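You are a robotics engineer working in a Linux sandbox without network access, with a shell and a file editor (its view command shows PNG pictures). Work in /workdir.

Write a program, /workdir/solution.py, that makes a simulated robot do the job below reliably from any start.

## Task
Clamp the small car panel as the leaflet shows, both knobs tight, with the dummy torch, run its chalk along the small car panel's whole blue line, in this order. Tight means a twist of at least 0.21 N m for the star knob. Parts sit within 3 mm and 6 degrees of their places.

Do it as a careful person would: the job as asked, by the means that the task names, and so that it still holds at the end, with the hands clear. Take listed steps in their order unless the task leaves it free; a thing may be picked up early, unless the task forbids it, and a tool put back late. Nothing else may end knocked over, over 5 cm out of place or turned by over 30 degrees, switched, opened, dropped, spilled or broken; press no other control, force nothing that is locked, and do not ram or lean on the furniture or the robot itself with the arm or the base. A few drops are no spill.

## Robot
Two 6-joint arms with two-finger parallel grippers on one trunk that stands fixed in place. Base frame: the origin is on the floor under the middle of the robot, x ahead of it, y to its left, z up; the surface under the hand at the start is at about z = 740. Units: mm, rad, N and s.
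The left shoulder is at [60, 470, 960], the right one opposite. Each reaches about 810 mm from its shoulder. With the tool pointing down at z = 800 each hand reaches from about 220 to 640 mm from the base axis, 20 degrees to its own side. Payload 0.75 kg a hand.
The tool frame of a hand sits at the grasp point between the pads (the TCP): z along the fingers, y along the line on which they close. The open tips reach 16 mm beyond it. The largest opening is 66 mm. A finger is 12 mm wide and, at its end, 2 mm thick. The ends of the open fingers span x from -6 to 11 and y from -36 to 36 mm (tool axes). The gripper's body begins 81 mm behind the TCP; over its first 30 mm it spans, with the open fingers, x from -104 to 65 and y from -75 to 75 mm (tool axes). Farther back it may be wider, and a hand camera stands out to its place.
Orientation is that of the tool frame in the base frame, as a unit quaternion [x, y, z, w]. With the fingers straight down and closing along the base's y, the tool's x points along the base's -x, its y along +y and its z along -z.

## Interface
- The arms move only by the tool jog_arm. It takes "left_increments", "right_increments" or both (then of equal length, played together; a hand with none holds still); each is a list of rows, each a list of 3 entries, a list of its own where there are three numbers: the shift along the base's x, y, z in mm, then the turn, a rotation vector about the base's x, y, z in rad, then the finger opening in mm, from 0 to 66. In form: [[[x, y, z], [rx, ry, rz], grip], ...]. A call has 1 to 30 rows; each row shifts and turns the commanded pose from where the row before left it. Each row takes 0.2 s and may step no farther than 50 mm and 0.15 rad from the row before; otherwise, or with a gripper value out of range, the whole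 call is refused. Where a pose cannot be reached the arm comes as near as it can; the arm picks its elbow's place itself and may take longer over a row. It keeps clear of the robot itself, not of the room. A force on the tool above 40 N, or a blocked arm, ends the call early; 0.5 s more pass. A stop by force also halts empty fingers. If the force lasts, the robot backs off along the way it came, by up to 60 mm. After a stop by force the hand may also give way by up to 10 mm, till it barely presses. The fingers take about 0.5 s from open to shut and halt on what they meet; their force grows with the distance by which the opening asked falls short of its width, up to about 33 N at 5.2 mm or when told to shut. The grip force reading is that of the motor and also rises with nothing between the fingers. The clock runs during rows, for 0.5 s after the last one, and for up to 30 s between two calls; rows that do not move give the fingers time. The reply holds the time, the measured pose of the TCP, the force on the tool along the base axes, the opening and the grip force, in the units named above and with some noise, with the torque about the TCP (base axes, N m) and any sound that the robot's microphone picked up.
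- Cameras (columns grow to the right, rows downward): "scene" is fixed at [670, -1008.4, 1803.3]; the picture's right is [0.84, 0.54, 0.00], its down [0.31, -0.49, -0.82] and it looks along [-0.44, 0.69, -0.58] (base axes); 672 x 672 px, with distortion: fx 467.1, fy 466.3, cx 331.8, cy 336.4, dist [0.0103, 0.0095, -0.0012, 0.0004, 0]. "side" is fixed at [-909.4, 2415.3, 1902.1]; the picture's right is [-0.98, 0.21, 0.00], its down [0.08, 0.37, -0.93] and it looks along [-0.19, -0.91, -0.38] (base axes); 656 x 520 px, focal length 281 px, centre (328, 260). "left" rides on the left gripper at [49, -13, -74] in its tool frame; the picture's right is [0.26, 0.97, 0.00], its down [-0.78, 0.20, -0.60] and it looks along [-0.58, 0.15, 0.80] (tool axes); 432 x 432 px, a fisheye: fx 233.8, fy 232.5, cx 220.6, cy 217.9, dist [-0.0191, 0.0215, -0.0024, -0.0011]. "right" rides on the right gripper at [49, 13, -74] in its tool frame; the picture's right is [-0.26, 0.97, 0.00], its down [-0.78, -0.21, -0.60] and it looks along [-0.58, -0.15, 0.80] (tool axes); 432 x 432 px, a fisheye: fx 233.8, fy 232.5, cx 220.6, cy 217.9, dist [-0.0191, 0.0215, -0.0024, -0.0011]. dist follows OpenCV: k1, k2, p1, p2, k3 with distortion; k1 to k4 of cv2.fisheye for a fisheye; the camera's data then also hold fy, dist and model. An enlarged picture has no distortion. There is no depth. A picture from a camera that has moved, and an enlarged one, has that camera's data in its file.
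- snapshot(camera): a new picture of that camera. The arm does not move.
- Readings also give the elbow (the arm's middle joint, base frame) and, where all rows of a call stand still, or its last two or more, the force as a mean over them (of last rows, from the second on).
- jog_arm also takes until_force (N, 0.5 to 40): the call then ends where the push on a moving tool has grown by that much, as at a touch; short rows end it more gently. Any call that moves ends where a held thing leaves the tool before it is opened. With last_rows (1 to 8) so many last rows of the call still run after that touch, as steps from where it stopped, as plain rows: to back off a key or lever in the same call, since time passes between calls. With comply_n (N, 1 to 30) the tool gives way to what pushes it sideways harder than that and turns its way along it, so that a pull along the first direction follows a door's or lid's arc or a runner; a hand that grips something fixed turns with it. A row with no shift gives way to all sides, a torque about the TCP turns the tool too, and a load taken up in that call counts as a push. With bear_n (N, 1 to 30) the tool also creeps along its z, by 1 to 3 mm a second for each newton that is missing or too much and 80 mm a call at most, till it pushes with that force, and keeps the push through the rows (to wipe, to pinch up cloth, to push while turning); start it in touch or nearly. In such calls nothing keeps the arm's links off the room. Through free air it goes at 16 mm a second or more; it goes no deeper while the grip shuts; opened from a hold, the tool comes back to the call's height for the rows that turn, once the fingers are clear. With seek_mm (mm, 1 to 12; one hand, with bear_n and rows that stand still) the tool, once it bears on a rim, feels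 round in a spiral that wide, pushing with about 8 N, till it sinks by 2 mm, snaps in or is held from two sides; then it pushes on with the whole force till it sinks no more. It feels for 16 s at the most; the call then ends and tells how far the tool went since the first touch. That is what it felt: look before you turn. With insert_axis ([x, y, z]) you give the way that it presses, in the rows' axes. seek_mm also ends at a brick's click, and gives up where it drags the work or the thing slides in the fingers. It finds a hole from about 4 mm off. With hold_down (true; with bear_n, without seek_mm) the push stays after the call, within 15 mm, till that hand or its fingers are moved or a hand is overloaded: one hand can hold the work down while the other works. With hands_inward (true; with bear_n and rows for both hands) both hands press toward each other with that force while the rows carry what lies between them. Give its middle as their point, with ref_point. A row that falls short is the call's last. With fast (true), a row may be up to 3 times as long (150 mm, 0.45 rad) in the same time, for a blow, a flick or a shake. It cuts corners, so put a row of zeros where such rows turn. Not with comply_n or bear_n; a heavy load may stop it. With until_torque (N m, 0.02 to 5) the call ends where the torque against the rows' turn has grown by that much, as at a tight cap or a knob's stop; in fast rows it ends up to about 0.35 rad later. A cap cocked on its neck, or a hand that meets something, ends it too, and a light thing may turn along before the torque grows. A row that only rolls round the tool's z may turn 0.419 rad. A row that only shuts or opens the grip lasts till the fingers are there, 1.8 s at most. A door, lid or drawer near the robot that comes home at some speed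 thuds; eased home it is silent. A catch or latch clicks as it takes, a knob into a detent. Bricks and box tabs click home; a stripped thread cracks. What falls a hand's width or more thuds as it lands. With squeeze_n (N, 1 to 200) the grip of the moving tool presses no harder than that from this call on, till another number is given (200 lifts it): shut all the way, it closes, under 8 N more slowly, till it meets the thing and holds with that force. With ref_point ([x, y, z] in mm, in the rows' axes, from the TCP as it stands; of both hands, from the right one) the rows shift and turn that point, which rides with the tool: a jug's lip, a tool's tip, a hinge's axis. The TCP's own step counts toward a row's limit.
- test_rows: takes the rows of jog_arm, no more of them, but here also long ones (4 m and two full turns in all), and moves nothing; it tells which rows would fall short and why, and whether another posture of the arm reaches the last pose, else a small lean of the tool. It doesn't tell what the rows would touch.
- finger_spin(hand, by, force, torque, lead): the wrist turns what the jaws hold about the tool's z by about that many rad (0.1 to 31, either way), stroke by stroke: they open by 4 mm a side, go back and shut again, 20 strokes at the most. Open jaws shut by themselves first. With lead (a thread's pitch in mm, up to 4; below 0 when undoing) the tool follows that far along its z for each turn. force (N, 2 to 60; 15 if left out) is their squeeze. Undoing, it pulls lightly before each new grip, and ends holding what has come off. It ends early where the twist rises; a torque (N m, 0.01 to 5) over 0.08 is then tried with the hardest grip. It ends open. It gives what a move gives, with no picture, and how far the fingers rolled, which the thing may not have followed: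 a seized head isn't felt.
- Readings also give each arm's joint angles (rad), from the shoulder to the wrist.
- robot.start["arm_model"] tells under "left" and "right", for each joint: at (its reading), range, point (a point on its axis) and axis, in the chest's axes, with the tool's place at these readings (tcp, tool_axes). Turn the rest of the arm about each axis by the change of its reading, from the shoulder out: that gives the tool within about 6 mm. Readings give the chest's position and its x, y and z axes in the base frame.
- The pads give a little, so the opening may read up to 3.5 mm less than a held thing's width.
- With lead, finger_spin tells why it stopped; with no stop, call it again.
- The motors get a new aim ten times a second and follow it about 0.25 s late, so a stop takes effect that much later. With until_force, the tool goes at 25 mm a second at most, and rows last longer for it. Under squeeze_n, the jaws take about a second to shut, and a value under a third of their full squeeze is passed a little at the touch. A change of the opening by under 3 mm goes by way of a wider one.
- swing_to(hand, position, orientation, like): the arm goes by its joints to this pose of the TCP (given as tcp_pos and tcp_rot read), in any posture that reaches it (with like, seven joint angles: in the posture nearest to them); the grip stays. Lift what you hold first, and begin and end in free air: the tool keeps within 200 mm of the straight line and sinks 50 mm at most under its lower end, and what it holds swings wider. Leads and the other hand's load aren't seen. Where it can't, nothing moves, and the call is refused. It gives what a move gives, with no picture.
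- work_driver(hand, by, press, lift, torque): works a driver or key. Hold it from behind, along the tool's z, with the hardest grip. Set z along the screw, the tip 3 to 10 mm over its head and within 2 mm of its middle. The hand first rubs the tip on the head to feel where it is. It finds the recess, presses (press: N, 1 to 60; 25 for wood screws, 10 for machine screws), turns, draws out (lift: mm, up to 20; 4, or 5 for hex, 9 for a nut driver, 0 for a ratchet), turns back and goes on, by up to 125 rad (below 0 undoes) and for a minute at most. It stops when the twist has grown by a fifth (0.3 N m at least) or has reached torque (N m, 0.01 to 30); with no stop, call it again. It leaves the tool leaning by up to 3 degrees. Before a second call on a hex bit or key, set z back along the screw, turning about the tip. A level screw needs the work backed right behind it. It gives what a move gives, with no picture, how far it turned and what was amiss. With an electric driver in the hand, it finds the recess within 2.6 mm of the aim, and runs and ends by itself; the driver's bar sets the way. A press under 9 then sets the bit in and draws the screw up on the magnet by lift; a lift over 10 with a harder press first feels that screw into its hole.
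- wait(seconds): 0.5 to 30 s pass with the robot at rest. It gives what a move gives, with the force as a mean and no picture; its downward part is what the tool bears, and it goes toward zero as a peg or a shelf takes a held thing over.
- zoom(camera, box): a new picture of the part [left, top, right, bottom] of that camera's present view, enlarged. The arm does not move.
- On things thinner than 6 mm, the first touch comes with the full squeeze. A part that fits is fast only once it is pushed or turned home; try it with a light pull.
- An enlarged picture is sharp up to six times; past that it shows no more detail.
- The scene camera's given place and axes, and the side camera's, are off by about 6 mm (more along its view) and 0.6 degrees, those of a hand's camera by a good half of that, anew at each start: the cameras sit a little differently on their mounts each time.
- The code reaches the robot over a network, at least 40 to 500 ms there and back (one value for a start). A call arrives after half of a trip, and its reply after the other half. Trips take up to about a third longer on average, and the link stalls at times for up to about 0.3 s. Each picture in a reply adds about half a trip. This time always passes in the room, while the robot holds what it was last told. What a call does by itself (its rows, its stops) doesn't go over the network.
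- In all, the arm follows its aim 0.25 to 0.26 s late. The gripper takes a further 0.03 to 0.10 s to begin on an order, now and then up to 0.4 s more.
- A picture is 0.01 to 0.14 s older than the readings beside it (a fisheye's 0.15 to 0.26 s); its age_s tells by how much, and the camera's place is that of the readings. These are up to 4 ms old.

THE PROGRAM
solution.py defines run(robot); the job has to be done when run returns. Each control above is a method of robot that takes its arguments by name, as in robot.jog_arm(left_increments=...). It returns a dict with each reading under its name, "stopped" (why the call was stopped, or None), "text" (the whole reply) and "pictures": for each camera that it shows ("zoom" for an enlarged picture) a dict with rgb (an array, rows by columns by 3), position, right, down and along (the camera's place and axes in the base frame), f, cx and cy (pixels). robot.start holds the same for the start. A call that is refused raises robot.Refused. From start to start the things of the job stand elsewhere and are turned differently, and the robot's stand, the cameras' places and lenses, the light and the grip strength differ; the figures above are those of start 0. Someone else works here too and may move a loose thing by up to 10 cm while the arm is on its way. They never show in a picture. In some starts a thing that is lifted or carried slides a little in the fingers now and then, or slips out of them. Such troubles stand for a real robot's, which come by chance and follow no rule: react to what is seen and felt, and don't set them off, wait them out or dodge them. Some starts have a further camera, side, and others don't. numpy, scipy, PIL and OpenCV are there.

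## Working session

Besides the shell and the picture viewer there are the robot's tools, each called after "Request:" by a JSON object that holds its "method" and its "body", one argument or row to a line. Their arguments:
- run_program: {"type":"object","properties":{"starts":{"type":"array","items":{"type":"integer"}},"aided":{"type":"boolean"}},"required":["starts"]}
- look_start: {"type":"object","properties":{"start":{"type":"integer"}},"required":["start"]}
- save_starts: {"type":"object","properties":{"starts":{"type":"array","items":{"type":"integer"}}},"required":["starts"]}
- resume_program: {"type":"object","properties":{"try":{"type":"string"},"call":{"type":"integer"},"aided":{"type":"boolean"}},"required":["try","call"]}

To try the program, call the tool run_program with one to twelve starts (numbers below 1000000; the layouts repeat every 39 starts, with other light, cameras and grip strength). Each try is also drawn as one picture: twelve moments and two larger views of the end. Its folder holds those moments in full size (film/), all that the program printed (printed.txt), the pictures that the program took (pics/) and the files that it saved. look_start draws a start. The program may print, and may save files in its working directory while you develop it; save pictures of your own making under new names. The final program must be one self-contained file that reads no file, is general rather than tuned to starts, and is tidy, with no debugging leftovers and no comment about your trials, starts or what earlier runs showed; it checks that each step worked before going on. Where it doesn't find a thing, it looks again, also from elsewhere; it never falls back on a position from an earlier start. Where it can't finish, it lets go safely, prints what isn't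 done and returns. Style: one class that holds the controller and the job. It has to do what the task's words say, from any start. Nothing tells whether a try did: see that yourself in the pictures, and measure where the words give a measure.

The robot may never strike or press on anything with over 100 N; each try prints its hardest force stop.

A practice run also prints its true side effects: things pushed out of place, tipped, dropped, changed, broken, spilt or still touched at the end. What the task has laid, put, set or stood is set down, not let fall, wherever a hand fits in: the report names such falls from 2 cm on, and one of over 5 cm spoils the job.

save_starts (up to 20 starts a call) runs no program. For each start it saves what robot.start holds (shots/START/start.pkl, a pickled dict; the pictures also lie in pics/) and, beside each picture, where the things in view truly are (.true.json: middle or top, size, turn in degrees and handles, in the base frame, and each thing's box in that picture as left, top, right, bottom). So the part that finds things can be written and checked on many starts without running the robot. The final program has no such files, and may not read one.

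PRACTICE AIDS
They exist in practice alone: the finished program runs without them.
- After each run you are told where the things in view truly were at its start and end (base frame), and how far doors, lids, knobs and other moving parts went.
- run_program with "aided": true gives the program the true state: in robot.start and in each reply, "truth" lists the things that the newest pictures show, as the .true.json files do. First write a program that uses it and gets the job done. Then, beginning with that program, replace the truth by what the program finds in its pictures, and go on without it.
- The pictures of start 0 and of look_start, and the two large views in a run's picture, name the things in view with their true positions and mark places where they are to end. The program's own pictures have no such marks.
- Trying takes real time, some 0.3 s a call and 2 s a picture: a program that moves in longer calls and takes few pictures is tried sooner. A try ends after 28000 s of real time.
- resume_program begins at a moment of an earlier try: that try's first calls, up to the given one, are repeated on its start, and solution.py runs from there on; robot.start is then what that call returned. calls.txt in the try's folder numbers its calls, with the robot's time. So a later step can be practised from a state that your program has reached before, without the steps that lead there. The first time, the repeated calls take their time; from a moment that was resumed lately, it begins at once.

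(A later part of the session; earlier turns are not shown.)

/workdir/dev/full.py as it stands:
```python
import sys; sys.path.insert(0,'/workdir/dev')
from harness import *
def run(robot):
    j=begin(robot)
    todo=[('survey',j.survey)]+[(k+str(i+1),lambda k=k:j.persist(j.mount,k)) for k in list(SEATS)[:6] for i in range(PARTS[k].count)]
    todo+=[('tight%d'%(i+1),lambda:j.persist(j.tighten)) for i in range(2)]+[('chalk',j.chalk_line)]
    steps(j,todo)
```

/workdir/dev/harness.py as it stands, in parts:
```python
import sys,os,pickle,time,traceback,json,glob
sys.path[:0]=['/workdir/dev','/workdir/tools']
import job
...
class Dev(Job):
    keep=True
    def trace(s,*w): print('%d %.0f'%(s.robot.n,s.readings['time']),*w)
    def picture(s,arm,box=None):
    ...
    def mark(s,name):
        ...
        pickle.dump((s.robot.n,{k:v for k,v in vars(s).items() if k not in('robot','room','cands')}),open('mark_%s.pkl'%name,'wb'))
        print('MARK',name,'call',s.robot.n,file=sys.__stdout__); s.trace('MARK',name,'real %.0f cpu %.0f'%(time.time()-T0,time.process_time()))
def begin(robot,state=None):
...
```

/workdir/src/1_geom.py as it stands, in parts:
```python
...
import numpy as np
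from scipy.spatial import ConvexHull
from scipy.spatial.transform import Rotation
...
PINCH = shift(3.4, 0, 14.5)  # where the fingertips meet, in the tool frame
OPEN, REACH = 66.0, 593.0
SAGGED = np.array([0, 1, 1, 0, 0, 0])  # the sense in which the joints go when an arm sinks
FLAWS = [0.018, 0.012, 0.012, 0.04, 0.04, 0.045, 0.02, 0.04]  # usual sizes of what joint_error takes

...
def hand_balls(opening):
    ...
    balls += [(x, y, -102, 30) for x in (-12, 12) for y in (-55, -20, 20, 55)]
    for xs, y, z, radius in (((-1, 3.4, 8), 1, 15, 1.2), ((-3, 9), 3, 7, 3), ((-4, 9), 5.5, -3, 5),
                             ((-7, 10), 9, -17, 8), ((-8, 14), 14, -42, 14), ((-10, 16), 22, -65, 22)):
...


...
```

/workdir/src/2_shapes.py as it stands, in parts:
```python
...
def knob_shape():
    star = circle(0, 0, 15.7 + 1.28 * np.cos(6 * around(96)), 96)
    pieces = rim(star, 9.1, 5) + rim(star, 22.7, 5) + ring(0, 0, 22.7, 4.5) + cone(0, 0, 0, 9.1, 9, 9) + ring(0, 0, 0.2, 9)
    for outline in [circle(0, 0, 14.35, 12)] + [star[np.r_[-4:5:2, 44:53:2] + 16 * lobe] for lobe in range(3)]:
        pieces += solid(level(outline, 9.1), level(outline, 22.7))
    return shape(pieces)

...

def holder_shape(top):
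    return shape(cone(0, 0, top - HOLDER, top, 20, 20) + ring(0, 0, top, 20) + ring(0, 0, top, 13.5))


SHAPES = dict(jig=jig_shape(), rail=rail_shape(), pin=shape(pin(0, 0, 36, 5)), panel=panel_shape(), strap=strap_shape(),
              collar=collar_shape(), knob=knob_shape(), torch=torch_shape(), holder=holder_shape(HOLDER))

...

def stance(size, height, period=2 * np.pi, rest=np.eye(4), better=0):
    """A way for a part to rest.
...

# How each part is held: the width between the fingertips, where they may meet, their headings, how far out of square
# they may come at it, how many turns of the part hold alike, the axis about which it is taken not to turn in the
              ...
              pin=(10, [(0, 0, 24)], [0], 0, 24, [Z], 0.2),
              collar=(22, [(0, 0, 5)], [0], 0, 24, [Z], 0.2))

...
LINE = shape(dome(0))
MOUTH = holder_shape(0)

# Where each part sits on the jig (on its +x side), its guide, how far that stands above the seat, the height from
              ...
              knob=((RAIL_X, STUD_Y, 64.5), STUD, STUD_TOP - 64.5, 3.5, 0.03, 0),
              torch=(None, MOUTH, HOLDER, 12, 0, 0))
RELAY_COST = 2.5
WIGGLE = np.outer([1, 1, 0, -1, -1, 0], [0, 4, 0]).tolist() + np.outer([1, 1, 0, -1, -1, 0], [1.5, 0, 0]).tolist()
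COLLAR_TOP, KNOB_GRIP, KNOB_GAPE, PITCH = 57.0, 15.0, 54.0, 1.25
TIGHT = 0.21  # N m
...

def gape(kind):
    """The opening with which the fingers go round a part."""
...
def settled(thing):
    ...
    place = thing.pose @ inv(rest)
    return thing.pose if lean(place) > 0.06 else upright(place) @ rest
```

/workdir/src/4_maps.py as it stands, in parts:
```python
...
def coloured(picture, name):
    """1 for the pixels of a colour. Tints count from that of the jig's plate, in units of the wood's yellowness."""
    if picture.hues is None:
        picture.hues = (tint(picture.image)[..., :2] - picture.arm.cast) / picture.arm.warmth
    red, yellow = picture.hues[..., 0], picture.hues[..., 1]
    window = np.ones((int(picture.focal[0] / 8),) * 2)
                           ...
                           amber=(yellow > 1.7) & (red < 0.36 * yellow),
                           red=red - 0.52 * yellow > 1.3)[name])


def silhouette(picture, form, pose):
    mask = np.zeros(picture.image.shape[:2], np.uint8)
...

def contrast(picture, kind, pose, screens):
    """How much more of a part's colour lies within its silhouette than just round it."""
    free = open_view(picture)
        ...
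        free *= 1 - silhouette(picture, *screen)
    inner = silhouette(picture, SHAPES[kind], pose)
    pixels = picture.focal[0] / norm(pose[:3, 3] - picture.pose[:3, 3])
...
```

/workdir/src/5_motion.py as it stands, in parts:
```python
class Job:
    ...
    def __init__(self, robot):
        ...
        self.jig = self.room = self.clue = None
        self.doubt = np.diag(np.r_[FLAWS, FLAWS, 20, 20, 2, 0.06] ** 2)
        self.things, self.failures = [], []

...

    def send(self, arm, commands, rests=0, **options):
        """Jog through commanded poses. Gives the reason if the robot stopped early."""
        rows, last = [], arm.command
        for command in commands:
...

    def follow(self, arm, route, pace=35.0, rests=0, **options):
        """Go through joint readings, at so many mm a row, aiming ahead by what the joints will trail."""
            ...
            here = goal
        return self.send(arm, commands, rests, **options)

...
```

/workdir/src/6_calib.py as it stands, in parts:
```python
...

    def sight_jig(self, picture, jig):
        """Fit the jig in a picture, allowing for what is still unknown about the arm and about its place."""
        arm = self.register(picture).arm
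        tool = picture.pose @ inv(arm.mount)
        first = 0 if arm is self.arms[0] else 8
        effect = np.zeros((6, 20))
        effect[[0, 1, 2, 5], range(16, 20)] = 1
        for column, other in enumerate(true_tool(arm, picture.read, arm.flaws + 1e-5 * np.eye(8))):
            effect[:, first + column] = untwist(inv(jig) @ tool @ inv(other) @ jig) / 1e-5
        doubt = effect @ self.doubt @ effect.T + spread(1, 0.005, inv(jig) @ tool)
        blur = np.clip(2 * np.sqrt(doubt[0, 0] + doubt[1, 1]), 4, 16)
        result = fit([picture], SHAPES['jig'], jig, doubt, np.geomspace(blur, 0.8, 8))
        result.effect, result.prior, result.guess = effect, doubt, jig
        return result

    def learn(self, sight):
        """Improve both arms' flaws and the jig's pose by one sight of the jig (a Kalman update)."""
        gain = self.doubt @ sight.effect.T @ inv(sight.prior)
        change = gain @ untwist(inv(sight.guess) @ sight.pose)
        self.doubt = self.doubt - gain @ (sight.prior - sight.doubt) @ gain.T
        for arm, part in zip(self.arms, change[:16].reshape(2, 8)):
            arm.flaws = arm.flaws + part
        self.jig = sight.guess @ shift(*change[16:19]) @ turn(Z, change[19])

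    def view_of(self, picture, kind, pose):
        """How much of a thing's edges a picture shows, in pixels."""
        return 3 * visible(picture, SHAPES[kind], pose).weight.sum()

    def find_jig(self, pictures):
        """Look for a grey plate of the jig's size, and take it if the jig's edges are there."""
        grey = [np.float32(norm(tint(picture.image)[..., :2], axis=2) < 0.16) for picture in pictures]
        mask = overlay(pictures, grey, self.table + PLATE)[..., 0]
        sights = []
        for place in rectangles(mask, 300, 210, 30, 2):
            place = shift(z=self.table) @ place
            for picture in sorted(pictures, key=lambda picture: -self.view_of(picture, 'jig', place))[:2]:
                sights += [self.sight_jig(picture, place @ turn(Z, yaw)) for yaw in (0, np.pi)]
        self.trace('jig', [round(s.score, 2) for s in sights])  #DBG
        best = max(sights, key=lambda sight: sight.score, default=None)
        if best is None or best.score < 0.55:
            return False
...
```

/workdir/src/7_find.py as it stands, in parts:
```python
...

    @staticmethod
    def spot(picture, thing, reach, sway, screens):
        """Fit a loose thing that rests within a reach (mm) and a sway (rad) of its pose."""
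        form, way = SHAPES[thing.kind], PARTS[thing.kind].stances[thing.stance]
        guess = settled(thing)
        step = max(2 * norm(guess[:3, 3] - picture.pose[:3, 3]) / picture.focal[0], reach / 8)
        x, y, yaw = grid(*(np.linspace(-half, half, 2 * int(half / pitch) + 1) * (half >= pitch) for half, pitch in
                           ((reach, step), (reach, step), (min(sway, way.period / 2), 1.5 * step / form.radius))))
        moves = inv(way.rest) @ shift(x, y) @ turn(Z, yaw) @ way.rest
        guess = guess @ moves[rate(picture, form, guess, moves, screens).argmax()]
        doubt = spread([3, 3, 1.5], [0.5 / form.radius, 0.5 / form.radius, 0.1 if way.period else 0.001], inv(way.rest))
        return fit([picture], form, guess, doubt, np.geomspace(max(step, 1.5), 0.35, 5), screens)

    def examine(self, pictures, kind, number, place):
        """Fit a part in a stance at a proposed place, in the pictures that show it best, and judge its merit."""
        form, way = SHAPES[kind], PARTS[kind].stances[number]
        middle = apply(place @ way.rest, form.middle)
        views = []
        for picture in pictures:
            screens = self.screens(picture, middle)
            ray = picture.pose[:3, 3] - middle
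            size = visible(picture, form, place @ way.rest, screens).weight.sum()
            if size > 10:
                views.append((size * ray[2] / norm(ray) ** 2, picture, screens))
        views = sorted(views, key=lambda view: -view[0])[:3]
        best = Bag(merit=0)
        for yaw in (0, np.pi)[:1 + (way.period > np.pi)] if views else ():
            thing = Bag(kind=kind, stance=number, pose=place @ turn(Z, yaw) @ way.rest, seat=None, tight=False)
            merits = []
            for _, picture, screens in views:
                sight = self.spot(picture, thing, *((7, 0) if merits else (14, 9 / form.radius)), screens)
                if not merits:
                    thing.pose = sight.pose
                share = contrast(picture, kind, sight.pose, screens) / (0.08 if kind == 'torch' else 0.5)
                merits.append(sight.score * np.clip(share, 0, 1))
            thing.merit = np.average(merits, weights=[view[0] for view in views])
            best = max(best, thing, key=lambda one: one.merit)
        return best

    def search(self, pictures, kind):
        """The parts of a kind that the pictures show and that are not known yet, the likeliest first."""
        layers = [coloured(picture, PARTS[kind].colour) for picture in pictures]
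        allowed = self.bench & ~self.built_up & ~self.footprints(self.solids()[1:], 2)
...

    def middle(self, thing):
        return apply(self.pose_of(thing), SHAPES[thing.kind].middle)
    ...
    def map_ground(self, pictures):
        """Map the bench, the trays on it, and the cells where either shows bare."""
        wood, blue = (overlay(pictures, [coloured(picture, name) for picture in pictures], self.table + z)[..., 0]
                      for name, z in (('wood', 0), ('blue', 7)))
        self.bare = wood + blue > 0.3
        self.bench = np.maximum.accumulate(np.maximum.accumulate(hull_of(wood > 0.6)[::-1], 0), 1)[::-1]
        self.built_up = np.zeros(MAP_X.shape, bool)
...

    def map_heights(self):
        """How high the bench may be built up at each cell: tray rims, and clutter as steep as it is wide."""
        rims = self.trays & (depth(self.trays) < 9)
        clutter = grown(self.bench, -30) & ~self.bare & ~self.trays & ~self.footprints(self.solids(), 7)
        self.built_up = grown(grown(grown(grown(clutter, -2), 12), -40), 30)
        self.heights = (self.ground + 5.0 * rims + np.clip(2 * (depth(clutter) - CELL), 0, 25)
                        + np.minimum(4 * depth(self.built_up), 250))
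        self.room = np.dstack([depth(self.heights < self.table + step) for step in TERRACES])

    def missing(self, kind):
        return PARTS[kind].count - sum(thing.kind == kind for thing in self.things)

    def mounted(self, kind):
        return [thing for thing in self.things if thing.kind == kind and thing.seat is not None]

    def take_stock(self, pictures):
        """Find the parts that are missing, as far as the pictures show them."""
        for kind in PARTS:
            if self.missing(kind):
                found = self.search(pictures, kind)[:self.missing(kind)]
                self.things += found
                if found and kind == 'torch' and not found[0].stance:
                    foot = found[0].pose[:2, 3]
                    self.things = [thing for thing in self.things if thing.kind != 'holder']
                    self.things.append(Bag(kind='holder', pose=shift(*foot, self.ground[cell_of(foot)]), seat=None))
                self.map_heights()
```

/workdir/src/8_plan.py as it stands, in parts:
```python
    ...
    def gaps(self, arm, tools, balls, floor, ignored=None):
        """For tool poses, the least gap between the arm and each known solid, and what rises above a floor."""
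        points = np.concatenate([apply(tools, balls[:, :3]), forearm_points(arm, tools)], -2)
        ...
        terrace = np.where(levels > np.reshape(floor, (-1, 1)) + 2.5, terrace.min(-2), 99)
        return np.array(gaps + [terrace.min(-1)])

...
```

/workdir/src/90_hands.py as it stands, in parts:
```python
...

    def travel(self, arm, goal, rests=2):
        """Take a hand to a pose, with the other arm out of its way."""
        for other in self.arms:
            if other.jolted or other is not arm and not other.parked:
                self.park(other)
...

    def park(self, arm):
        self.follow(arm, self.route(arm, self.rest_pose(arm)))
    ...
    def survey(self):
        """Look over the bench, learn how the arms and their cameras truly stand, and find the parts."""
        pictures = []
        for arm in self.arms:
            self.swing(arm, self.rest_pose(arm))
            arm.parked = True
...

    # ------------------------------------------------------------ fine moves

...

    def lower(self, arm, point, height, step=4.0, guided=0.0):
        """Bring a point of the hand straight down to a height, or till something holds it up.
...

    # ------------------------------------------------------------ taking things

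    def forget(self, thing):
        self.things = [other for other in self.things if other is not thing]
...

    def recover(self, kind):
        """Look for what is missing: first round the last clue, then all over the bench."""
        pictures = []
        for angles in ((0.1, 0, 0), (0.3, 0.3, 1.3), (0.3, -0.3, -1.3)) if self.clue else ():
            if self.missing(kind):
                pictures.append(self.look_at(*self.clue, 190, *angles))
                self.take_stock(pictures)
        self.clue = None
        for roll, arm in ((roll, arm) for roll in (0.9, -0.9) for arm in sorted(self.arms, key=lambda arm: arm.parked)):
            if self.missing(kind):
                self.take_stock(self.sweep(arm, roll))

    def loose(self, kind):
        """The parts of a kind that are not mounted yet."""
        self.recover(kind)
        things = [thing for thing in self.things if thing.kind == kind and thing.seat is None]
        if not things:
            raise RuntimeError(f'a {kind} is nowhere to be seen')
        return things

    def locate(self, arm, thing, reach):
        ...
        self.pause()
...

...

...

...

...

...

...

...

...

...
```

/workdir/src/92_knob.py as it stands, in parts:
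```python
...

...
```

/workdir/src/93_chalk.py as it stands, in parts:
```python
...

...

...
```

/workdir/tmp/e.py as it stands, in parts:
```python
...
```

View /workdir/tmp/a.png

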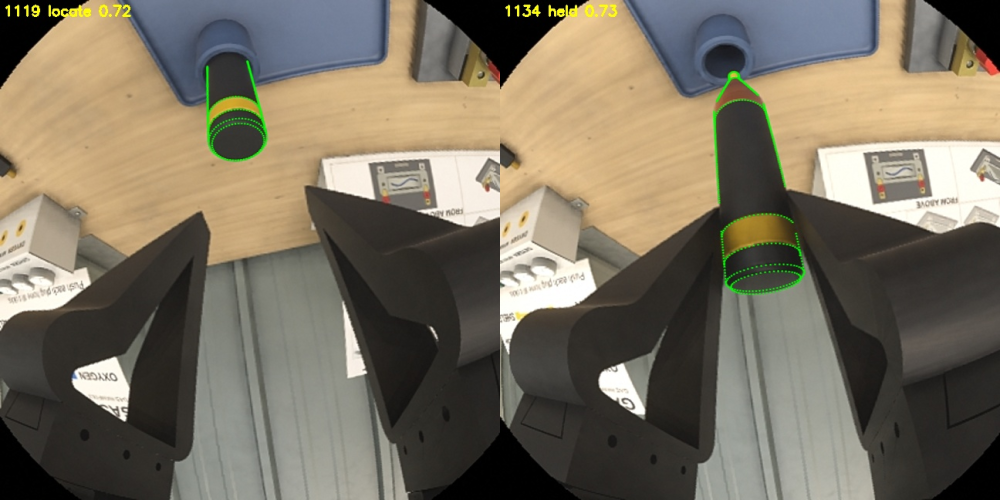

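```bash
cd /workdir && cp -r src src_031 && cat > /tmp/e1.py <<'E'
import sys; sys.path.insert(0,'/workdir/tools')
from ed import *
sub('src/1_geom.py','from scipy.spatial import ConvexHull','from scipy.optimize import least_squares\nfrom scipy.spatial import ConvexHull',
 '((-1, 3.4, 8), 1, 15, 1.2)','((-4, 3.4, 9), 1, 15, 1.2)',
 'OPEN, REACH = 66.0, 593.0\n','OPEN, REACH = 66.0, 593.0\nBEAM = np.array([112, -125])  # x and z, from a shoulder, of the top front edge of the beam that bears the arms\n')
cut('src/2_shapes.py','def stance(','# How each part is held','''def stance(colour, size, height, period=2 * np.pi, rest=np.eye(4), better=0):
    """A way for a part to rest.

    It has the colour, size and height of the patch that shows from above, the turn that leaves it the same, its pose
    on the ground, and the number of the better stance into which one hold can bring it.
    """
    return Bag(colour=colour, size=size, height=height, period=period, rest=rest, better=better)


def lying(height, middle, angle=np.pi / 2):
    return shift(-middle, 0, height) @ turn(Y, angle)


# The first stance of a part is the upright one.
PARTS = table('count stances',
              panel=(1, [stance('grey', (248, 90), 3, np.pi)]),
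              torch=(1, [stance('amber', (36, 36), 116, 0), stance('dark', (80, 24), 13, rest=lying(12.4, 90))]),
              rail=(2, [stance('grey', (32, 178), 13)]),
              strap=(2, [stance('yellow', (24, 80), 8)]),
              knob=(2, [stance('red', (32, 32), 17, np.pi / 3), stance('red', (30, 30), 17, rest=lying(6.9, 12, 0.88)),
                        stance('red', (16, 32), 17, rest=lying(16.6, 16)),
                        stance('red', (32, 32), 9, np.pi / 3, lying(23, 0, np.pi), better=2)]),
              pin=(2, [stance('gold', (16, 16), 17, 0), stance('gold', (36, 12), 5, rest=lying(5, 17))]),
              collar=(2, [stance('grey', (20, 20), 6, 0)]))

''')
sub('src/2_shapes.py',"collar=(22, [(0, 0, 5)]","collar=(22, [(0, 0, 5), (0, 0, 7)]",
 "+ ring(0, 0, 22.7, 4.5) + cone(0, 0, 0, 9.1, 9, 9) + ring(0, 0, 0.2, 9)\n","+ ring(0, 0, 22.7, 4.5)\n    pieces += cone(0, 0, 0, 9.1, 9, 9) + ring(0, 0, 0, 9) + ring(0, 0, 0, 4.5) + ring(0, 0, 9, 9)\n",
 '''def holder_shape(top):
    return shape(cone(0, 0, top - HOLDER, top, 20, 20) + ring(0, 0, top, 20) + ring(0, 0, top, 13.5))


''','',"holder=holder_shape(HOLDER))","holder=shape(cone(0, 0, 0, HOLDER, 20, 20)))",
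 "MOUTH = holder_shape(0)\n","","torch=(None, MOUTH,","torch=(None, None,",
 "RELAY_COST = 2.5\n","""RELAY_COST = 2.5
PECKS = [(1.4, 0), (-1.4, 0), (0.7, 1.2), (-0.7, -1.2), (0.7, -1.2), (-0.7, 1.2), (2.8, 0), (-2.8, 0), (0, 0), (4.2, 0)]
""")
sub('src/4_maps.py',"""picture.hues = (tint(picture.image)[..., :2] - picture.arm.cast) / picture.arm.warmth
    red, yellow = picture.hues[..., 0], picture.hues[..., 1]""","""picture.hues = (tint(picture.image) - picture.arm.cast) / [picture.arm.warmth, picture.arm.warmth, 1]
    red, yellow, light = np.moveaxis(picture.hues, -1, 0)""",
 '''"""1 for the pixels of a colour. Tints count from that of the jig's plate, in units of the wood's yellowness."""''',
 '''"""1 for the pixels of a colour.

    Tints count from that of the jig's plate, in units of the wood's yellowness, and brightness from that of the wood.
    """''',
 "red=red - 0.52 * yellow > 1.3)[name])","""red=red - 0.52 * yellow > 1.3,
                           dark=light < -0.85,
                           shade=cv2.morphologyEx(light, cv2.MORPH_BLACKHAT, np.ones((15, 15))) > 0.12)[name])""",
 "def contrast(picture, kind, pose, screens):","def contrast(picture, form, pose, name, screens):",
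 "How much more of a part's colour lies within its silhouette","How much more of a colour lies within a shape's silhouette",
 "silhouette(picture, SHAPES[kind], pose)","silhouette(picture, form, pose)","coloured(picture, PARTS[kind].colour)","coloured(picture, name)")
sub('src/5_motion.py',"        self.doubt = np.diag(np.r_[FLAWS, FLAWS, 20, 20, 2, 0.06] ** 2)\n","")
cut('src/5_motion.py',"        rows, last = [], arm.command","    @staticmethod\n    def load",'''        rows, last, trouble = [], arm.command, None
        for command in commands:
            step = gap(last, command)
            count = int(max(norm(step[:3]) / 48, norm(step[3:]) / 0.145)) + 1
            rows += [step / count] * count
            last = command
        rows += [np.zeros(6)] * rests
        while rows and not trouble:
            batch, rows = np.round(rows[:30], 6), rows[30:]
            increments = [[row[:3], row[3:], float(arm.grip)] for row in batch.tolist()]
            reply = self.robot.jog_arm(**{f'{arm.name}_increments': increments})
            self.readings.update(reply)
            trouble = reply['stopped'] or next((line for line in reply['text'].splitlines() if 'out of reach' in line), None)
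            for row in batch:
                arm.command = nudged(arm.command, row)
        if trouble:
            self.trace('TROUBLE', trouble)  #DBG
            joints = inverse(arm, self.read_tool(arm))
            arm.command = forward(arm, joints + lead(joints, SAGGED if reply['stopped'] else arm.sense, self.load(arm)))
            arm.jolted = True
        self.mind_load(arm)
        return trouble

''')
sub('src/5_motion.py',"def send(self, arm, commands, rests=0, **options):","def send(self, arm, commands, rests=0):","pace=35.0, rests=0, **options):","pace=35.0, rests=0):","commands, rests, **options)","commands, rests)")
cut('src/6_calib.py',"    def sight_jig(","    def trace(",'''    def sight_jig(self, picture, jig):
        """Fit the jig in a picture, allowing for a wrist that stands and points elsewhere than is thought."""
        tool = self.register(picture).pose @ inv(picture.arm.mount)
        doubt = spread(8, 0.04, inv(jig) @ tool @ shift(z=-HAND))
        sight = max((fit([picture], SHAPES['jig'], jig, doubt, np.geomspace(blur, 0.8, 8)) for blur in (16, 8, 3)),
                    key=lambda one: one.score)
        sight.picture, sight.seen = picture, inv(tool) @ sight.pose
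        sight.weights = np.linalg.cholesky(inv(sight.doubt + spread(1.3, 0.004, inv(sight.seen)))).T
        return sight

    @staticmethod
    def jig_shown(picture, pose):
        """How much of the jig's edges a picture shows, in pixels."""
        return 3 * visible(picture, SHAPES['jig'], pose).weight.sum()

    def find_jig(self, pictures):
        """Look for a grey plate of the jig's size, and take it if the jig's edges are there."""
        grey = [np.float32(norm(tint(picture.image)[..., :2], axis=2) < 0.16) for picture in pictures]
        mask = overlay(pictures, grey, self.table + PLATE)[..., 0]
        sights = []
        for place in rectangles(mask, 300, 210, 30, 2):
            place = shift(z=self.table) @ place
            for picture in sorted(pictures, key=lambda picture: -self.jig_shown(picture, place))[:2]:
                sights += [self.sight_jig(picture, place @ turn(Z, yaw)) for yaw in (0, np.pi)]
        self.trace('jig', [round(float(s.score), 2) for s in sights])  #DBG
        best = max(sights, key=lambda sight: sight.score, default=None)
        if best is not None and best.score > 0.55:
            self.jig = shift(*best.pose[:2, 3], self.table) @ turn(Z, heading(best.pose))

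    def calibrate(self, pictures, yaws=(0,)):
        """Find the arms' flaws and the jig's pose that explain the pictures best; an odd sight counts for little."""
        pictures = [picture for picture in pictures if self.jig_shown(self.register(picture), self.jig) > 550]
        options = [(jig, [self.sight_jig(picture, jig) for picture in pictures]) for jig in self.jig @ turn(Z, yaws)]
        self.trace('calib', *[[round(float(s.score), 2) for s in o[1]] for o in options])  #DBG
        jig, sights = max(options, key=lambda option: sum(sight.score for sight in option[1]))
        sights = [sight for sight in sights if sight.score > 0.55]

        def misfit(values):
            for arm, flaws in zip(self.arms, values[:16].reshape(2, 8)):
                arm.flaws = flaws * FLAWS
            self.jig = shift(*jig[:2, 3], self.table) @ shift(*values[16:19] * [50, 50, 2]) @ turn(Z, heading(jig) + values[19])
            views = np.array([true_tool(one.picture.arm, one.picture.read, one.picture.arm.flaws) for one in sights])
            misses = np.array([one.weights @ untwist(inv(self.jig) @ view @ one.seen) for one, view in zip(sights, views)])
            oddness = (misses ** 2).sum(1, keepdims=True) / 12
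            return np.r_[values, np.ravel(misses * np.sqrt(np.log1p(oddness) / oddness))]

        if sum(sight.picture.arm is pictures[-1].arm for sight in sights) < 3:
            raise LookupError('the trim jig does not show plainly')
        misfit(least_squares(misfit, np.zeros(20)).x)
        self.trace('flaws', *[a.flaws * 1e3 for a in self.arms], self.jig[:3, 3])  #DBG

    def learn_colours(self, arm, pictures):
        plate, bench = [], []
        for picture in pictures:
            tints, free = tint(picture.image), open_view(picture) > 0
            plate.append(tints[free & (silhouette(picture, SHAPES['jig'], self.jig) > 0)])
            bench.append(tints[free])
        grey, bench = np.median(np.vstack(plate), 0), np.vstack(bench)
        wood = np.median(bench[bench[:, 1] - grey[1] > 0.14], 0)
        arm.cast, arm.warmth = np.r_[grey[:2], wood[2]], wood[1] - grey[1]

''')
cut('src/7_find.py',"    @staticmethod\n    def spot(","    def middle(",'''    @staticmethod
    def spot(picture, thing, reach, sway, screens):
        """Fit a loose thing within a reach (mm) and a sway (rad) of its pose; it may lean on something."""
        form, way = SHAPES[thing.kind], PARTS[thing.kind].stances[thing.stance]
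        guess = settled(thing)
        step = max(2 * norm(guess[:3, 3] - picture.pose[:3, 3]) / picture.focal[0], reach / 8)
        x, y, yaw = grid(*(np.linspace(-half, half, 2 * int(half / pitch) + 1) * (half >= pitch) for half, pitch in
                           ((reach, step), (reach, step), (min(sway, way.period / 2), 1.5 * step / form.radius))))
        frame = inv(guess) @ shift(*apply(guess, form.middle))
        for moves in (frame @ shift(x, y) @ turn(Z, yaw) @ inv(frame), lobes(thing.kind)):
            guess = guess @ moves[rate(picture, form, guess, moves, screens).argmax()]
        level = fit([picture], form, guess, looseness(thing, [3, 3, 1.5], 0.5), np.geomspace(max(step, 1.5), 0.35, 5), screens)
        if level.score > 0.7 or form.radius < 30:
            return level
        leaning = fit([picture], form, guess, looseness(thing, 6, 8), np.geomspace(5, 0.35, 8), screens)
        return leaning if leaning.score > level.score + 0.08 else level

    def examine(self, pictures, kind, number, place):
        """Fit a part in a stance at a proposed place, in the pictures that show it best, and judge its merit."""
        form, way = SHAPES[kind], PARTS[kind].stances[number]
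        middle = apply(place @ way.rest, form.middle)
        views = []
        for picture in pictures:
            screens = self.screens(picture, middle)
            ray = picture.pose[:3, 3] - middle
            size = visible(picture, form, place @ way.rest, screens).weight.sum()
            if size > 10:
                views.append((size * ray[2] / norm(ray) ** 2, picture, screens))
        views = sorted(views, key=lambda view: -view[0])[:3]
        best = Bag(merit=0)
        for yaw in around(1 if way.period <= np.pi else 2 if way.size[0] != way.size[1] else 6) if views else ():
            thing = Bag(kind=kind, stance=number, pose=place @ turn(Z, yaw) @ way.rest, seat=None, tight=False)
            merits = []
            for _, picture, screens in views:
                sight = self.spot(picture, thing, *((7, 0) if merits else (14, 9 / form.radius)), screens)
                if not merits:
                    thing.pose = sight.pose
                share = contrast(picture, form, sight.pose, way.colour, screens) / (0.08 if way.colour == 'amber' else 0.5)
                merits.append(sight.score * np.clip(share, 0, 1))
            thing.merit = np.average(merits, weights=[view[0] for view in views])
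            best = max(best, thing, key=lambda one: one.merit)
        return best

    def search(self, pictures, kind):
        """The parts of a kind that the pictures show and that are not known yet, the likeliest first."""
        allowed = self.bench & ~self.built_up & ~self.footprints(self.solids(*self.known('holder'))[1:], 2)
        found = []
        for number, way in enumerate(PARTS[kind].stances):
            layers = [coloured(picture, way.colour) for picture in pictures]
            mask = overlay(pictures, layers, self.table + 3 + way.height)[..., 0]
            for place in rectangles(mask, *way.size, 10, 8 if kind in ('pin', 'collar') else 4, allowed):
                place = shift(z=self.ground[cell_of(place[:2, 3])]) @ place
                found.append(self.examine(pictures, kind, number, place))
        kept = []
        self.cands = found  #DBG
        self.trace('search', kind, *[(c.pose[:2, 3].round().tolist(), c.stance, round(float(c.merit), 2)) for c in found if c.merit > .4])  #DBG
        for thing in sorted(found, key=lambda thing: -thing.merit):
            others = self.known(kind) + kept
            if thing.merit > 0.5 and all(norm(self.middle(thing) - self.middle(other)) > 20 for other in others):
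                kept.append(thing)
        return kept

''')
cut('src/7_find.py',"        wood, blue = (","        self.bench =",'''        wood, blue, shade = (overlay(pictures, [coloured(picture, name) for picture in pictures], self.table + z)[..., 0]
                             for name, z in (('wood', 0), ('blue', 7), ('shade', 5)))
        self.bare, self.shaded = wood + blue > 0.3, shade > 0.5
''')
cut('src/7_find.py',"    def map_heights(",None,'''    def map_heights(self):
        """How high the bench may be built up at each cell: the trays' rims and sockets, and clutter as steep as it is wide."""
        self.bare |= self.footprints(self.solids(), 7)
        self.shaded &= ~self.footprints(self.solids(*self.known('pin')), 14)
        rims = self.trays & (depth(self.trays) < 9)
        sockets = grown(grown(grown(self.shaded & (depth(self.trays) > 18), 4), -9), 5)
        clutter = grown(self.bench, -30) & ~self.bare & ~self.trays
        self.built_up = grown(grown(grown(grown(clutter, -2), 12), -40), 30)
        self.heights = (self.ground + 5.0 * rims + 14.0 * sockets + np.clip(2 * (depth(clutter) - CELL), 0, 25)
                        + np.minimum(4 * depth(self.built_up), 250))
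        self.room = np.dstack([depth(self.heights < self.table + step) for step in TERRACES])

    def known(self, kind):
        return [thing for thing in self.things if thing.kind == kind]

    def missing(self, kind):
        return PARTS[kind].count - len(self.known(kind))

    def free_seats(self, kind):
        """The seats, in the jig's frame, that still lack a part of a kind."""
        seats = [shift(*np.multiply(SEATS[kind].place, [side, 1, 1])) for side in (1, -1)[:PARTS[kind].count]]
        taken = [thing.seat[X, 3] for thing in self.known(kind) if thing.seat is not None]
        return [seat for seat in seats if all(abs(seat[X, 3] - x) > 50 for x in taken)]

    def take_stock(self, pictures):
        """Find the parts that are missing, as far as the pictures show them."""
        for kind in PARTS:
            if self.missing(kind):
                found = self.search(pictures, kind)[:self.missing(kind)]
                self.things += found
                if found and kind == 'torch' and not found[0].stance:
                    foot = found[0].pose[:2, 3]
                    self.things = [thing for thing in self.things if thing.kind != 'holder']
                    self.things.append(Bag(kind='holder', pose=shift(*foot, self.ground[cell_of(foot)]), seat=None))
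                self.map_heights()

''')
sub('src/2_shapes.py','''def gape(kind):''','''def lobes(kind):
    """The turns about its axis that make a round part look different."""
    return turn(Z, around(36)[:6 if kind == 'knob' else 1])


def gape(kind):''','''upright(place) @ rest
''','''upright(place) @ rest


def looseness(thing, slide, rock):
    """The covariance of a loose thing that may slide, and whose ends may rise or sink, by so many mm."""
    form, way, pose = SHAPES[thing.kind], PARTS[thing.kind].stances[thing.stance], settled(thing)
    swing = [rock / form.radius, rock / form.radius, 0.1 if way.period else 0.001]
    return (spread(slide, swing, inv(pose) @ shift(*apply(pose, form.middle)))
            + spread(0, [0, 0, 0.1 * (thing.kind == 'knob')]))
''')
sub('src/8_plan.py','''"""For tool poses, the least gap between the arm and each known solid, and what rises above a floor."""''','''"""For tool poses, the least gap between the arm and each known solid, the beam, and what rises above a floor."""''',
 "        return np.array(gaps + [terrace.min(-1)])","        beam = norm(np.maximum((points - arm.shoulder)[..., ::2] - BEAM, 0), axis=-1) - radii\n        return np.array(gaps + [beam.min(-1), terrace.min(-1)])")
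E
python3 /tmp/e1.py && cat > /tmp/e2.py <<'E'
import sys; sys.path.insert(0,'/workdir/tools')
from ed import *
H='src/90_hands.py'
cut(H,"        for other in self.arms:\n            if other.jolted","    def park(",'''        for _ in range(3):
            for other in self.arms:
                if other.jolted or other is not arm and not other.parked:
                    self.park(other)
            arm.parked, arm.bias = False, np.zeros(3)
            trouble = self.follow(arm, self.route(arm, goal), 35 if arm.held is None else 25, rests=2)
            if not trouble:
                return
        self.failures.append(goal)
        raise LookupError(f'the {arm.name} arm was stopped on its way: {trouble}')

''')
sub(H,"def travel(self, arm, goal, rests=2):","def travel(self, arm, goal):")
cut(H,"        pictures = []\n        for arm in self.arms:\n            self.swing","    # ------------------------------------------------------------ fine",'''        pictures, self.jig = [], None
        for arm in self.arms:
            self.swing(arm, self.rest_pose(arm))
            arm.parked = True
        for arm in self.arms:
            views, tips = self.sweep(arm), []
            for opening in (24, 45, OPEN):
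                self.set_grip(arm, opening)
                tips.append(self.picture(arm, [*(views[0].centre - [95, 107]), *(views[0].centre + [95, 83])]))
            self.find_mount(arm, views + tips)
            for roll in (0, 1.2, -1.2):
                if self.jig is None:
                    views += self.sweep(arm, roll) if roll else []
                    self.find_jig([self.register(view) for view in views])
            if self.jig is None:
                raise RuntimeError('the trim jig is nowhere to be seen')
            for angles in ((0.45, -0.3, -2.2), (0.6, 0.35, -1.1), (0.45, 0, 0), (0.6, -0.35, 1.1), (0.45, 0.3, 2.2)):
                views.append(self.look_at(arm, self.jig[:3, 3], 205, *angles))
            pictures += views
            self.calibrate(pictures, (0, np.pi) if arm is self.arms[0] else (0,))
            self.learn_colours(arm, [self.register(view) for view in views[-5:]])
        self.calibrate(pictures)
        self.map_ground([self.register(picture) for picture in pictures])
        self.take_stock(pictures)

''')
cut(H,"    def lower(","    # ------------------------------------------------------------ taking",'''    @staticmethod
    def steer(arm, point, move):
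        """The command that moves a point of the hand sideways by the wrist, which has no friction, and down by the arm."""
        centre, start = apply(arm.command, [[0, 0, -HAND], point])
        swing = np.array([-move[Y], move[X], 0]) / min(start[Z] - centre[Z], -80)
        command = shift(*centre) @ twist(np.r_[0, 0, 0, swing]) @ shift(*-centre) @ arm.command
        return shift(z=min(start[Z] + move[Z] - apply(command, point)[Z], 0)) @ command

    def lower(self, arm, point, goal, step, guided=0.0):
        """Steer a point of the hand down to a goal, or till something holds it up.

        Over the last, guided, millimetres it is left to find its own way, and a wiggle is tried against friction.
        """
        axes = turn(Z, inverse(arm, self.tool(arm))[0])
        free, stuck = [self.pressure(arm)], np.inf
        for _ in range(40):
            miss = goal - apply(self.tool(arm), point)
            force, lag = self.pressure(arm) - np.median(free, 0)
            self.trace('  lower', miss @ self.bearings(arm), np.r_[force, lag], self.reading(arm, 'ft_force') @ self.bearings(arm))  #DBG
            rest = -miss[Z]
            commands = [self.steer(arm, point, np.r_[np.clip(0.85 * miss[:2], -2, 2) * (rest > guided), -min(step, rest)])]
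            if force > 3 and lag > 1.5 or lag > 7:
                if not 7 < rest < min(guided, stuck - 1.5):
                    return
                stuck, commands = rest, shift(*apply(axes, WIGGLE).T) @ arm.command
            elif force < 1.5 and lag < 2.5:
                free.append(self.pressure(arm))
            if rest < 0.7 or self.send(arm, commands):
                return

''')
cut(H,"    def recover(","    def check_hold(",'''    def recover(self, kind):
        """Look for what is missing: first in a seat near the last clue, then round that clue, then all over the bench."""
        if self.clue:
            (arm, point), pictures = self.clue, []
            for seat in self.free_seats(kind) if SEATS[kind].place else ():
                thing = Bag(kind=kind, stance=0, pose=self.jig @ seat, seat=seat, tight=False)
                if self.missing(kind) and norm(thing.pose[:2, 3] - point[:2]) < 75 and self.inspect(arm, thing):
                    self.things.append(thing)
            for angles in ((0.1, 0, 0), (0.3, 0.3, 1.3), (0.3, -0.3, -1.3)):
                if self.missing(kind):
                    pictures.append(self.look_at(arm, point, 190, *angles))
                    self.take_stock(pictures)
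            self.clue = None
        for roll, arm in ((roll, arm) for roll in (0.9, -0.9) for arm in sorted(self.arms, key=lambda arm: arm.parked)):
            if self.missing(kind):
                self.take_stock(self.sweep(arm, roll))
        if self.missing(kind):
            raise RuntimeError(f'a {kind} is nowhere to be seen')

    def locate(self, arm, thing, reach):
        """Look at a loose thing from close by and correct its pose. Raises LookupError if it is not there."""
        form = SHAPES[thing.kind]
        self.pause()
        picture = self.picture(arm)
        screens = self.screens(picture, self.middle(thing), thing)
        sight = self.spot(picture, thing, reach, 0.4 * reach / form.radius, screens)
        self.show('locate', [picture], form, sight, screens)  #DBG
        if form.radius < 50:
            zoom = self.close_up(picture, apply(sight.pose, form.middle), form.radius + 8)
            sight = fit([picture, zoom], form, sight.pose, looseness(thing, [2, 2, 0.3], 0.6), (1.5, 1, 0.6, 0.35), screens)
            self.show('locate', [zoom], form, sight, screens)  #DBG
        self.trace('locate', thing.kind, round(sight.score, 2), gap(thing.pose, sight.pose) * [1, 1, 1, 57, 57, 57])  #DBG
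        if sight.score < 0.45:
            self.lose(arm, thing, self.middle(thing), 'is not where it was')
        thing.pose = sight.pose

    def pick(self, plan):
        arm, thing = plan.arm, plan.thing
        pinch = apply(plan.take, PINCH[:3, 3])
        tips = apply(thing.pose @ plan.take, hand_balls(gape(thing.kind))[:, :3])
        overlap = apply(thing.pose, SHAPES[thing.kind].corners)[:, Z].max() - tips[:, Z].min()
        arm.grip = gape(thing.kind)
        self.travel(arm, within_reach(arm, shift(z=overlap + 37) @ settled(thing) @ plan.take))
        self.locate(arm, thing, 12)
        for _ in range(3):
            self.hover(arm, shift(z=overlap + 7) @ settled(thing) @ plan.take, PINCH[:3, 3], 1.8)
            self.locate(arm, thing, 4)
            goal = apply(thing.pose, pinch)
            if norm((goal - apply(self.tool(arm), PINCH[:3, 3]))[:2]) < 3:
                break
        self.lower(arm, PINCH[:3, 3], goal, 4)
        if apply(self.tool(arm), PINCH[:3, 3])[Z] - goal[Z] > min(overlap - 1, 6):
            self.failures.append(self.tool(arm))
            self.rise(arm, 30)
            raise LookupError(f'the fingers were held up beside the {thing.kind}')
        self.set_grip(arm, 0)
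        offset = apply(inv(self.tool(arm) @ PINCH), goal) * [1, 0, 1]
        arm.held, arm.in_hand = thing, shift(*offset) @ inv(plan.hold)
        arm.taken = arm.in_hand
        self.trace('gripped', self.reading(arm, 'width'), apply(inv(self.tool(arm) @ PINCH), goal))  #DBG
        self.rise(arm, 75 if thing.kind == 'torch' else 20, 6)
        self.check_hold(arm, [self.picture(arm)])

''')
cut(H,"    def forget(","    def recover(",'''    def lose(self, arm, thing, point, words):
        """Forget where a thing is, note where to look for it, and raise LookupError."""
        self.things = [other for other in self.things if other is not thing]
        self.clue = arm, point
        raise LookupError(f'the {thing.kind} {words}')

    def mind_load(self, arm):
        if arm.held is not None and self.reading(arm, 'width') < 0.55 * HOLDS[arm.held.kind].width:
            thing, arm.held = arm.held, None
            self.lose(arm, thing, apply(self.tool(arm), PINCH[:3, 3]), 'left the fingers')

''')
cut(H,"    def sight_guide(","    def choose(",'''    def sight_guide(self, arm, guide, mouth):
        """Where the held part's guide truly is: roughly by the whole jig, then by itself in a close-up."""
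        pictures = [self.picture(arm)]
        screens = [(SHAPES[arm.held.kind], self.tool(arm) @ arm.in_hand), *self.solids()[1:]]
        doubt = spread([4, 4, 0.7], 0.008, inv(self.jig) @ mouth)
        jig = max((fit(pictures, SHAPES['jig'], self.jig, doubt, np.geomspace(blur, 0.6, 6), screens) for blur in (8, 3)),
                  key=lambda one: one.score)
        prior = mouth  #DBG
        if jig.score > 0.55:
            mouth = upright(jig.pose @ inv(self.jig) @ mouth)
        if guide.radius < 100:
            pictures.append(self.close_up(pictures[0], mouth[:3, 3], max(32, 0.8 * guide.radius)))
        self.check_hold(arm, pictures)
        screens = self.guide_screens(arm, self.tool(arm), mouth)
        moves = shift(*grid(*[np.linspace(-1, 1, 25) * (2.5 if jig.score > 0.55 else 6)] * 2))
        guess = mouth @ moves[rate(pictures[-1], guide, mouth, moves, screens).argmax()]
        sight = fit(pictures[-1:], guide, guess, spread([1, 1, 0.5], [1e-4, 1e-4, 0.005]), (0.7, 0.5, 0.3), screens)
        self.show('seat', pictures, guide, sight, screens)  #DBG
        self.trace('guide', round(sight.score, 2), int(sight.found), untwist(inv(mouth) @ sight.pose)[:3], 'jig', round(jig.score, 2), untwist(inv(prior) @ mouth)[:3])  #DBG
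        return sight.pose if sight.score > 0.48 else mouth

    def let_go(self, arm):
        thing, arm.held = arm.held, None
        thing.pose = self.tool(arm) @ arm.in_hand
        thing.stance = np.argmin([abs(lean(way.rest) - lean(thing.pose)) for way in PARTS[thing.kind].stances])
        self.set_grip(arm, gape(thing.kind))
        self.rise(arm, 45)

    def set_down(self, arm, pose):
        """Put the held thing on a free place."""
        middle = SHAPES[arm.held.kind].middle
        self.travel(arm, within_reach(arm, shift(z=22) @ pose @ inv(arm.in_hand)))
        self.check_hold(arm, [self.picture(arm)])
        self.hover(arm, shift(z=9) @ pose @ inv(arm.in_hand), apply(arm.in_hand, middle), 4)
        self.lower(arm, apply(arm.in_hand, middle), apply(pose, middle) - [0, 0, 4], 3, 7)
        self.let_go(arm)

    def put_aside(self, arm):
        """Set the held thing down on the handiest free place, as near level as the hand can hold it."""
        thing = arm.held
        numbers = {1} if thing.kind == 'torch' else {0, thing.stance}
        places = np.concatenate([self.free_places(thing, number).reshape(-1, 4, 4) for number in numbers])
        slip = untwist(inv(PINCH) @ arm.in_hand @ inv(arm.taken) @ PINCH)
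        for share in np.linspace(1, 0, 5):
            hold = inv(PINCH @ twist(share * slip) @ inv(PINCH) @ arm.taken)
            costs = self.effort(arm, thing, places, hold[None], 30)
            if np.isfinite(costs).any():
                return self.set_down(arm, places[costs.argmin()] @ hold @ arm.in_hand)
        self.set_down(arm, settled(thing) @ inv(arm.taken) @ arm.in_hand)

    def insert(self, arm, home):
        """Bring the held part down on its guide and let go. Raises LookupError if it will not go home."""
        kind, fitting = arm.held.kind, SEATS[arm.held.kind]
        hole, entry = np.array([0, fitting.hole, 0]), fitting.entry
        mouth = self.jig @ shift(*apply(inv(self.jig) @ home, hole) + [0, 0, entry])
        above = within_reach(arm, shift(z=entry + 20) @ home @ inv(arm.in_hand))
        if fitting.guide is None:
            self.travel(arm, above)
            self.check_hold(arm, [self.picture(arm)])
        else:
            self.travel(arm, self.vantage(arm, above, fitting.guide, mouth))
            home = self.sight_guide(arm, fitting.guide, mouth) @ inv(mouth) @ home
        ray = (self.tool(arm) @ arm.mount - mouth)[:2, 3]
        pecks = list(apply(turn(Z, np.arctan2(ray[Y], ray[X])), level(PECKS, 0)))
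        aim, height, stuck = home, entry + 1, False
        for _ in range(len(pecks) + 1):
            point, entering = apply(arm.in_hand, hole), height > entry - 3.2
            if entering or stuck:
                self.hover(arm, shift(z=height + (5 if entering else 3)) @ aim @ inv(arm.in_hand), point, 1.6)
            if entering:
                self.lower(arm, point, apply(aim, hole) + [0, 0, entry - 6], 1.5, 5)
            else:
                self.lower(arm, point, apply(aim, hole) - [0, 0, 4], 4, entry + 4)
            self.check_hold(arm, [self.picture(arm)])
            miss = inv(home) @ self.tool(arm) @ arm.in_hand
            x, y, height = apply(miss, hole) - hole
            self.trace('inserted', kind, apply(miss, hole) - hole, untwist(miss)[3:] * 57, 'entry', round(entry, 1), 'peck' if entering else 'slide')  #DBG
            landed = apply(miss, SHAPES[kind].corners)[:, Z].min() < 2 and height < entry - 7
            stuck = not entering
            if stuck and (landed or max(height, miss[Z, 3]) < fitting.slide):
                return self.let_go(arm)
            if lean(inv(arm.taken) @ arm.in_hand) > 0.35 or not pecks:
                break
            aim = shift(*pecks.pop(0)) @ home if height > entry - 3.2 else home @ shift(x / 2, y / 2)
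        self.failures.append(home @ inv(arm.in_hand))
        self.rise(arm, max(entry + 20 - height, 10), 4)
        raise LookupError(f'the {kind} would not go home')

    def inspect(self, arm, thing):
        """Whether a part is seen in its seat, from here or from elsewhere; if so, its pose is corrected."""
        form, seat = PIN_HEAD if thing.kind == 'pin' else SHAPES[thing.kind], self.pose_of(thing)
        for roll in (None, 1.2, -1.2):
            picture = self.picture(arm) if roll is None else self.look_at(arm, seat[:3, 3], 130, 0.2, roll=roll)
            screens = self.screens(picture, self.middle(thing), thing)
            if form.radius < 30:
                picture = self.close_up(picture, apply(seat, form.middle), 30)
            moves = (shift(*grid(*[np.linspace(-5, 5, 21)] * 2))[:, None] @ lobes(thing.kind)).reshape(-1, 4, 4)
            guess = seat @ moves[rate(picture, form, seat, moves, screens).argmax()]
            sight = fit([picture], form, guess, spread([1.5, 1.5, 0.5], 0.02), (1.5, 1, 0.5, 0.3), screens)
            self.show('part', [picture], form, sight, screens)  #DBG
            self.trace('inspect', thing.kind, round(sight.score, 2), gap(seat, sight.pose) * [1, 1, 1, 57, 57, 57])  #DBG
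            if sight.score > 0.48 and lean(sight.pose) < 0.06 and norm(gap(seat, sight.pose)[:3]) < 6.5:
                thing.pose = sight.pose
                return True
        return False

''')
cut(H,"    def persist(",None,'''    def bring(self, kind, targets):
        """Take a loose part to one of some poses, if need be by way of a place where it can be held better."""
        for _ in range(5):
            plan = self.choose([thing for thing in self.known(kind) if thing.seat is None], targets)
            self.pick(plan)
            if plan.direct:
                self.insert(plan.arm, upright(plan.goal))
                return plan
            self.set_down(plan.arm, plan.goal)
        raise RuntimeError(f'no hand can bring the {kind} to its place')

    def mount(self, kind):
        """Put the parts of a kind in their seats on the jig."""
        self.recover(kind)
        while self.free_seats(kind):
            plan = self.bring(kind, self.jig @ np.concatenate([seat @ spins(kind) for seat in self.free_seats(kind)]))
            plan.thing.seat = upright(inv(self.jig) @ plan.goal)
            if not self.inspect(plan.arm, plan.thing):
                self.lose(plan.arm, plan.thing, self.middle(plan.thing), 'is not in its seat')

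    def show(self, *data):  #DBG
        pass  #DBG
  #DBG
''')
K='src/92_knob.py'
cut(K,"    def tighten(","        arm, holds = self.plan_stroke",'''    def screw_down(self, knob):
        """Feel the first stroke for how a knob runs free, and the last ones for how it takes hold."""
''')
sub(K,"        knob.pose = self.inspect(arm, knob)\n","        if not self.inspect(arm, knob):\n            self.lose(arm, knob, self.middle(knob), 'is not in its seat')\n",
"""        raise RuntimeError('a knob would not come tight')
""","""        raise RuntimeError('a knob would not come tight')

    def tighten(self):
        self.mount('knob')
        for knob in sorted(self.known('knob'), key=lambda knob: knob.pose[Y, 3], reverse=self.arms[1].parked):
            if not knob.tight:
                self.screw_down(knob)

""")
C='src/93_chalk.py'
cut(C,"    def use_torch(",None,'''    def use_torch(self, top, press):
        """Take the torch from its holder, run its chalk along the line and put it back."""
        self.recover('torch')
        if not self.known('holder'):
            raise RuntimeError("the torch's holder is nowhere to be seen")
        torch, holder = self.known('torch') + self.known('holder')
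        if torch.stance:
            self.bring('torch', holder.pose @ spins('torch'))
        plan = self.plan_chalk(torch, top)
        arm = plan.arm
        self.pick(plan)
        holder.pose[:2, 3] = torch.pose[:2, 3]
        self.travel(arm, self.pointing(arm, apply(top, [0, 0, 22]), plan.tilts[3]))
        line, normals = blue_line(41, self.sight_guide(arm, LINE, top))
        path = list(zip(line + CHALK_RADIUS * normals, normals, np.interp(np.linspace(0, 6, 41), range(7), plan.tilts)))
        self.draw(arm, path[::1 if norm(line[0] - arm.shoulder) > norm(line[-1] - arm.shoulder) else -1], press)
        self.insert(arm, holder.pose @ turn(Z, heading(torch.pose)))

    def chalk_line(self):
        """Chalk the blue line till no blue is left."""
        top = self.jig @ shift(*SEATS['panel'].place) @ shift(z=DOME_TOP)
        for press in (2.5, 4, 6):
            self.use_torch(top, press)
            if not self.blue_left(top):
                return
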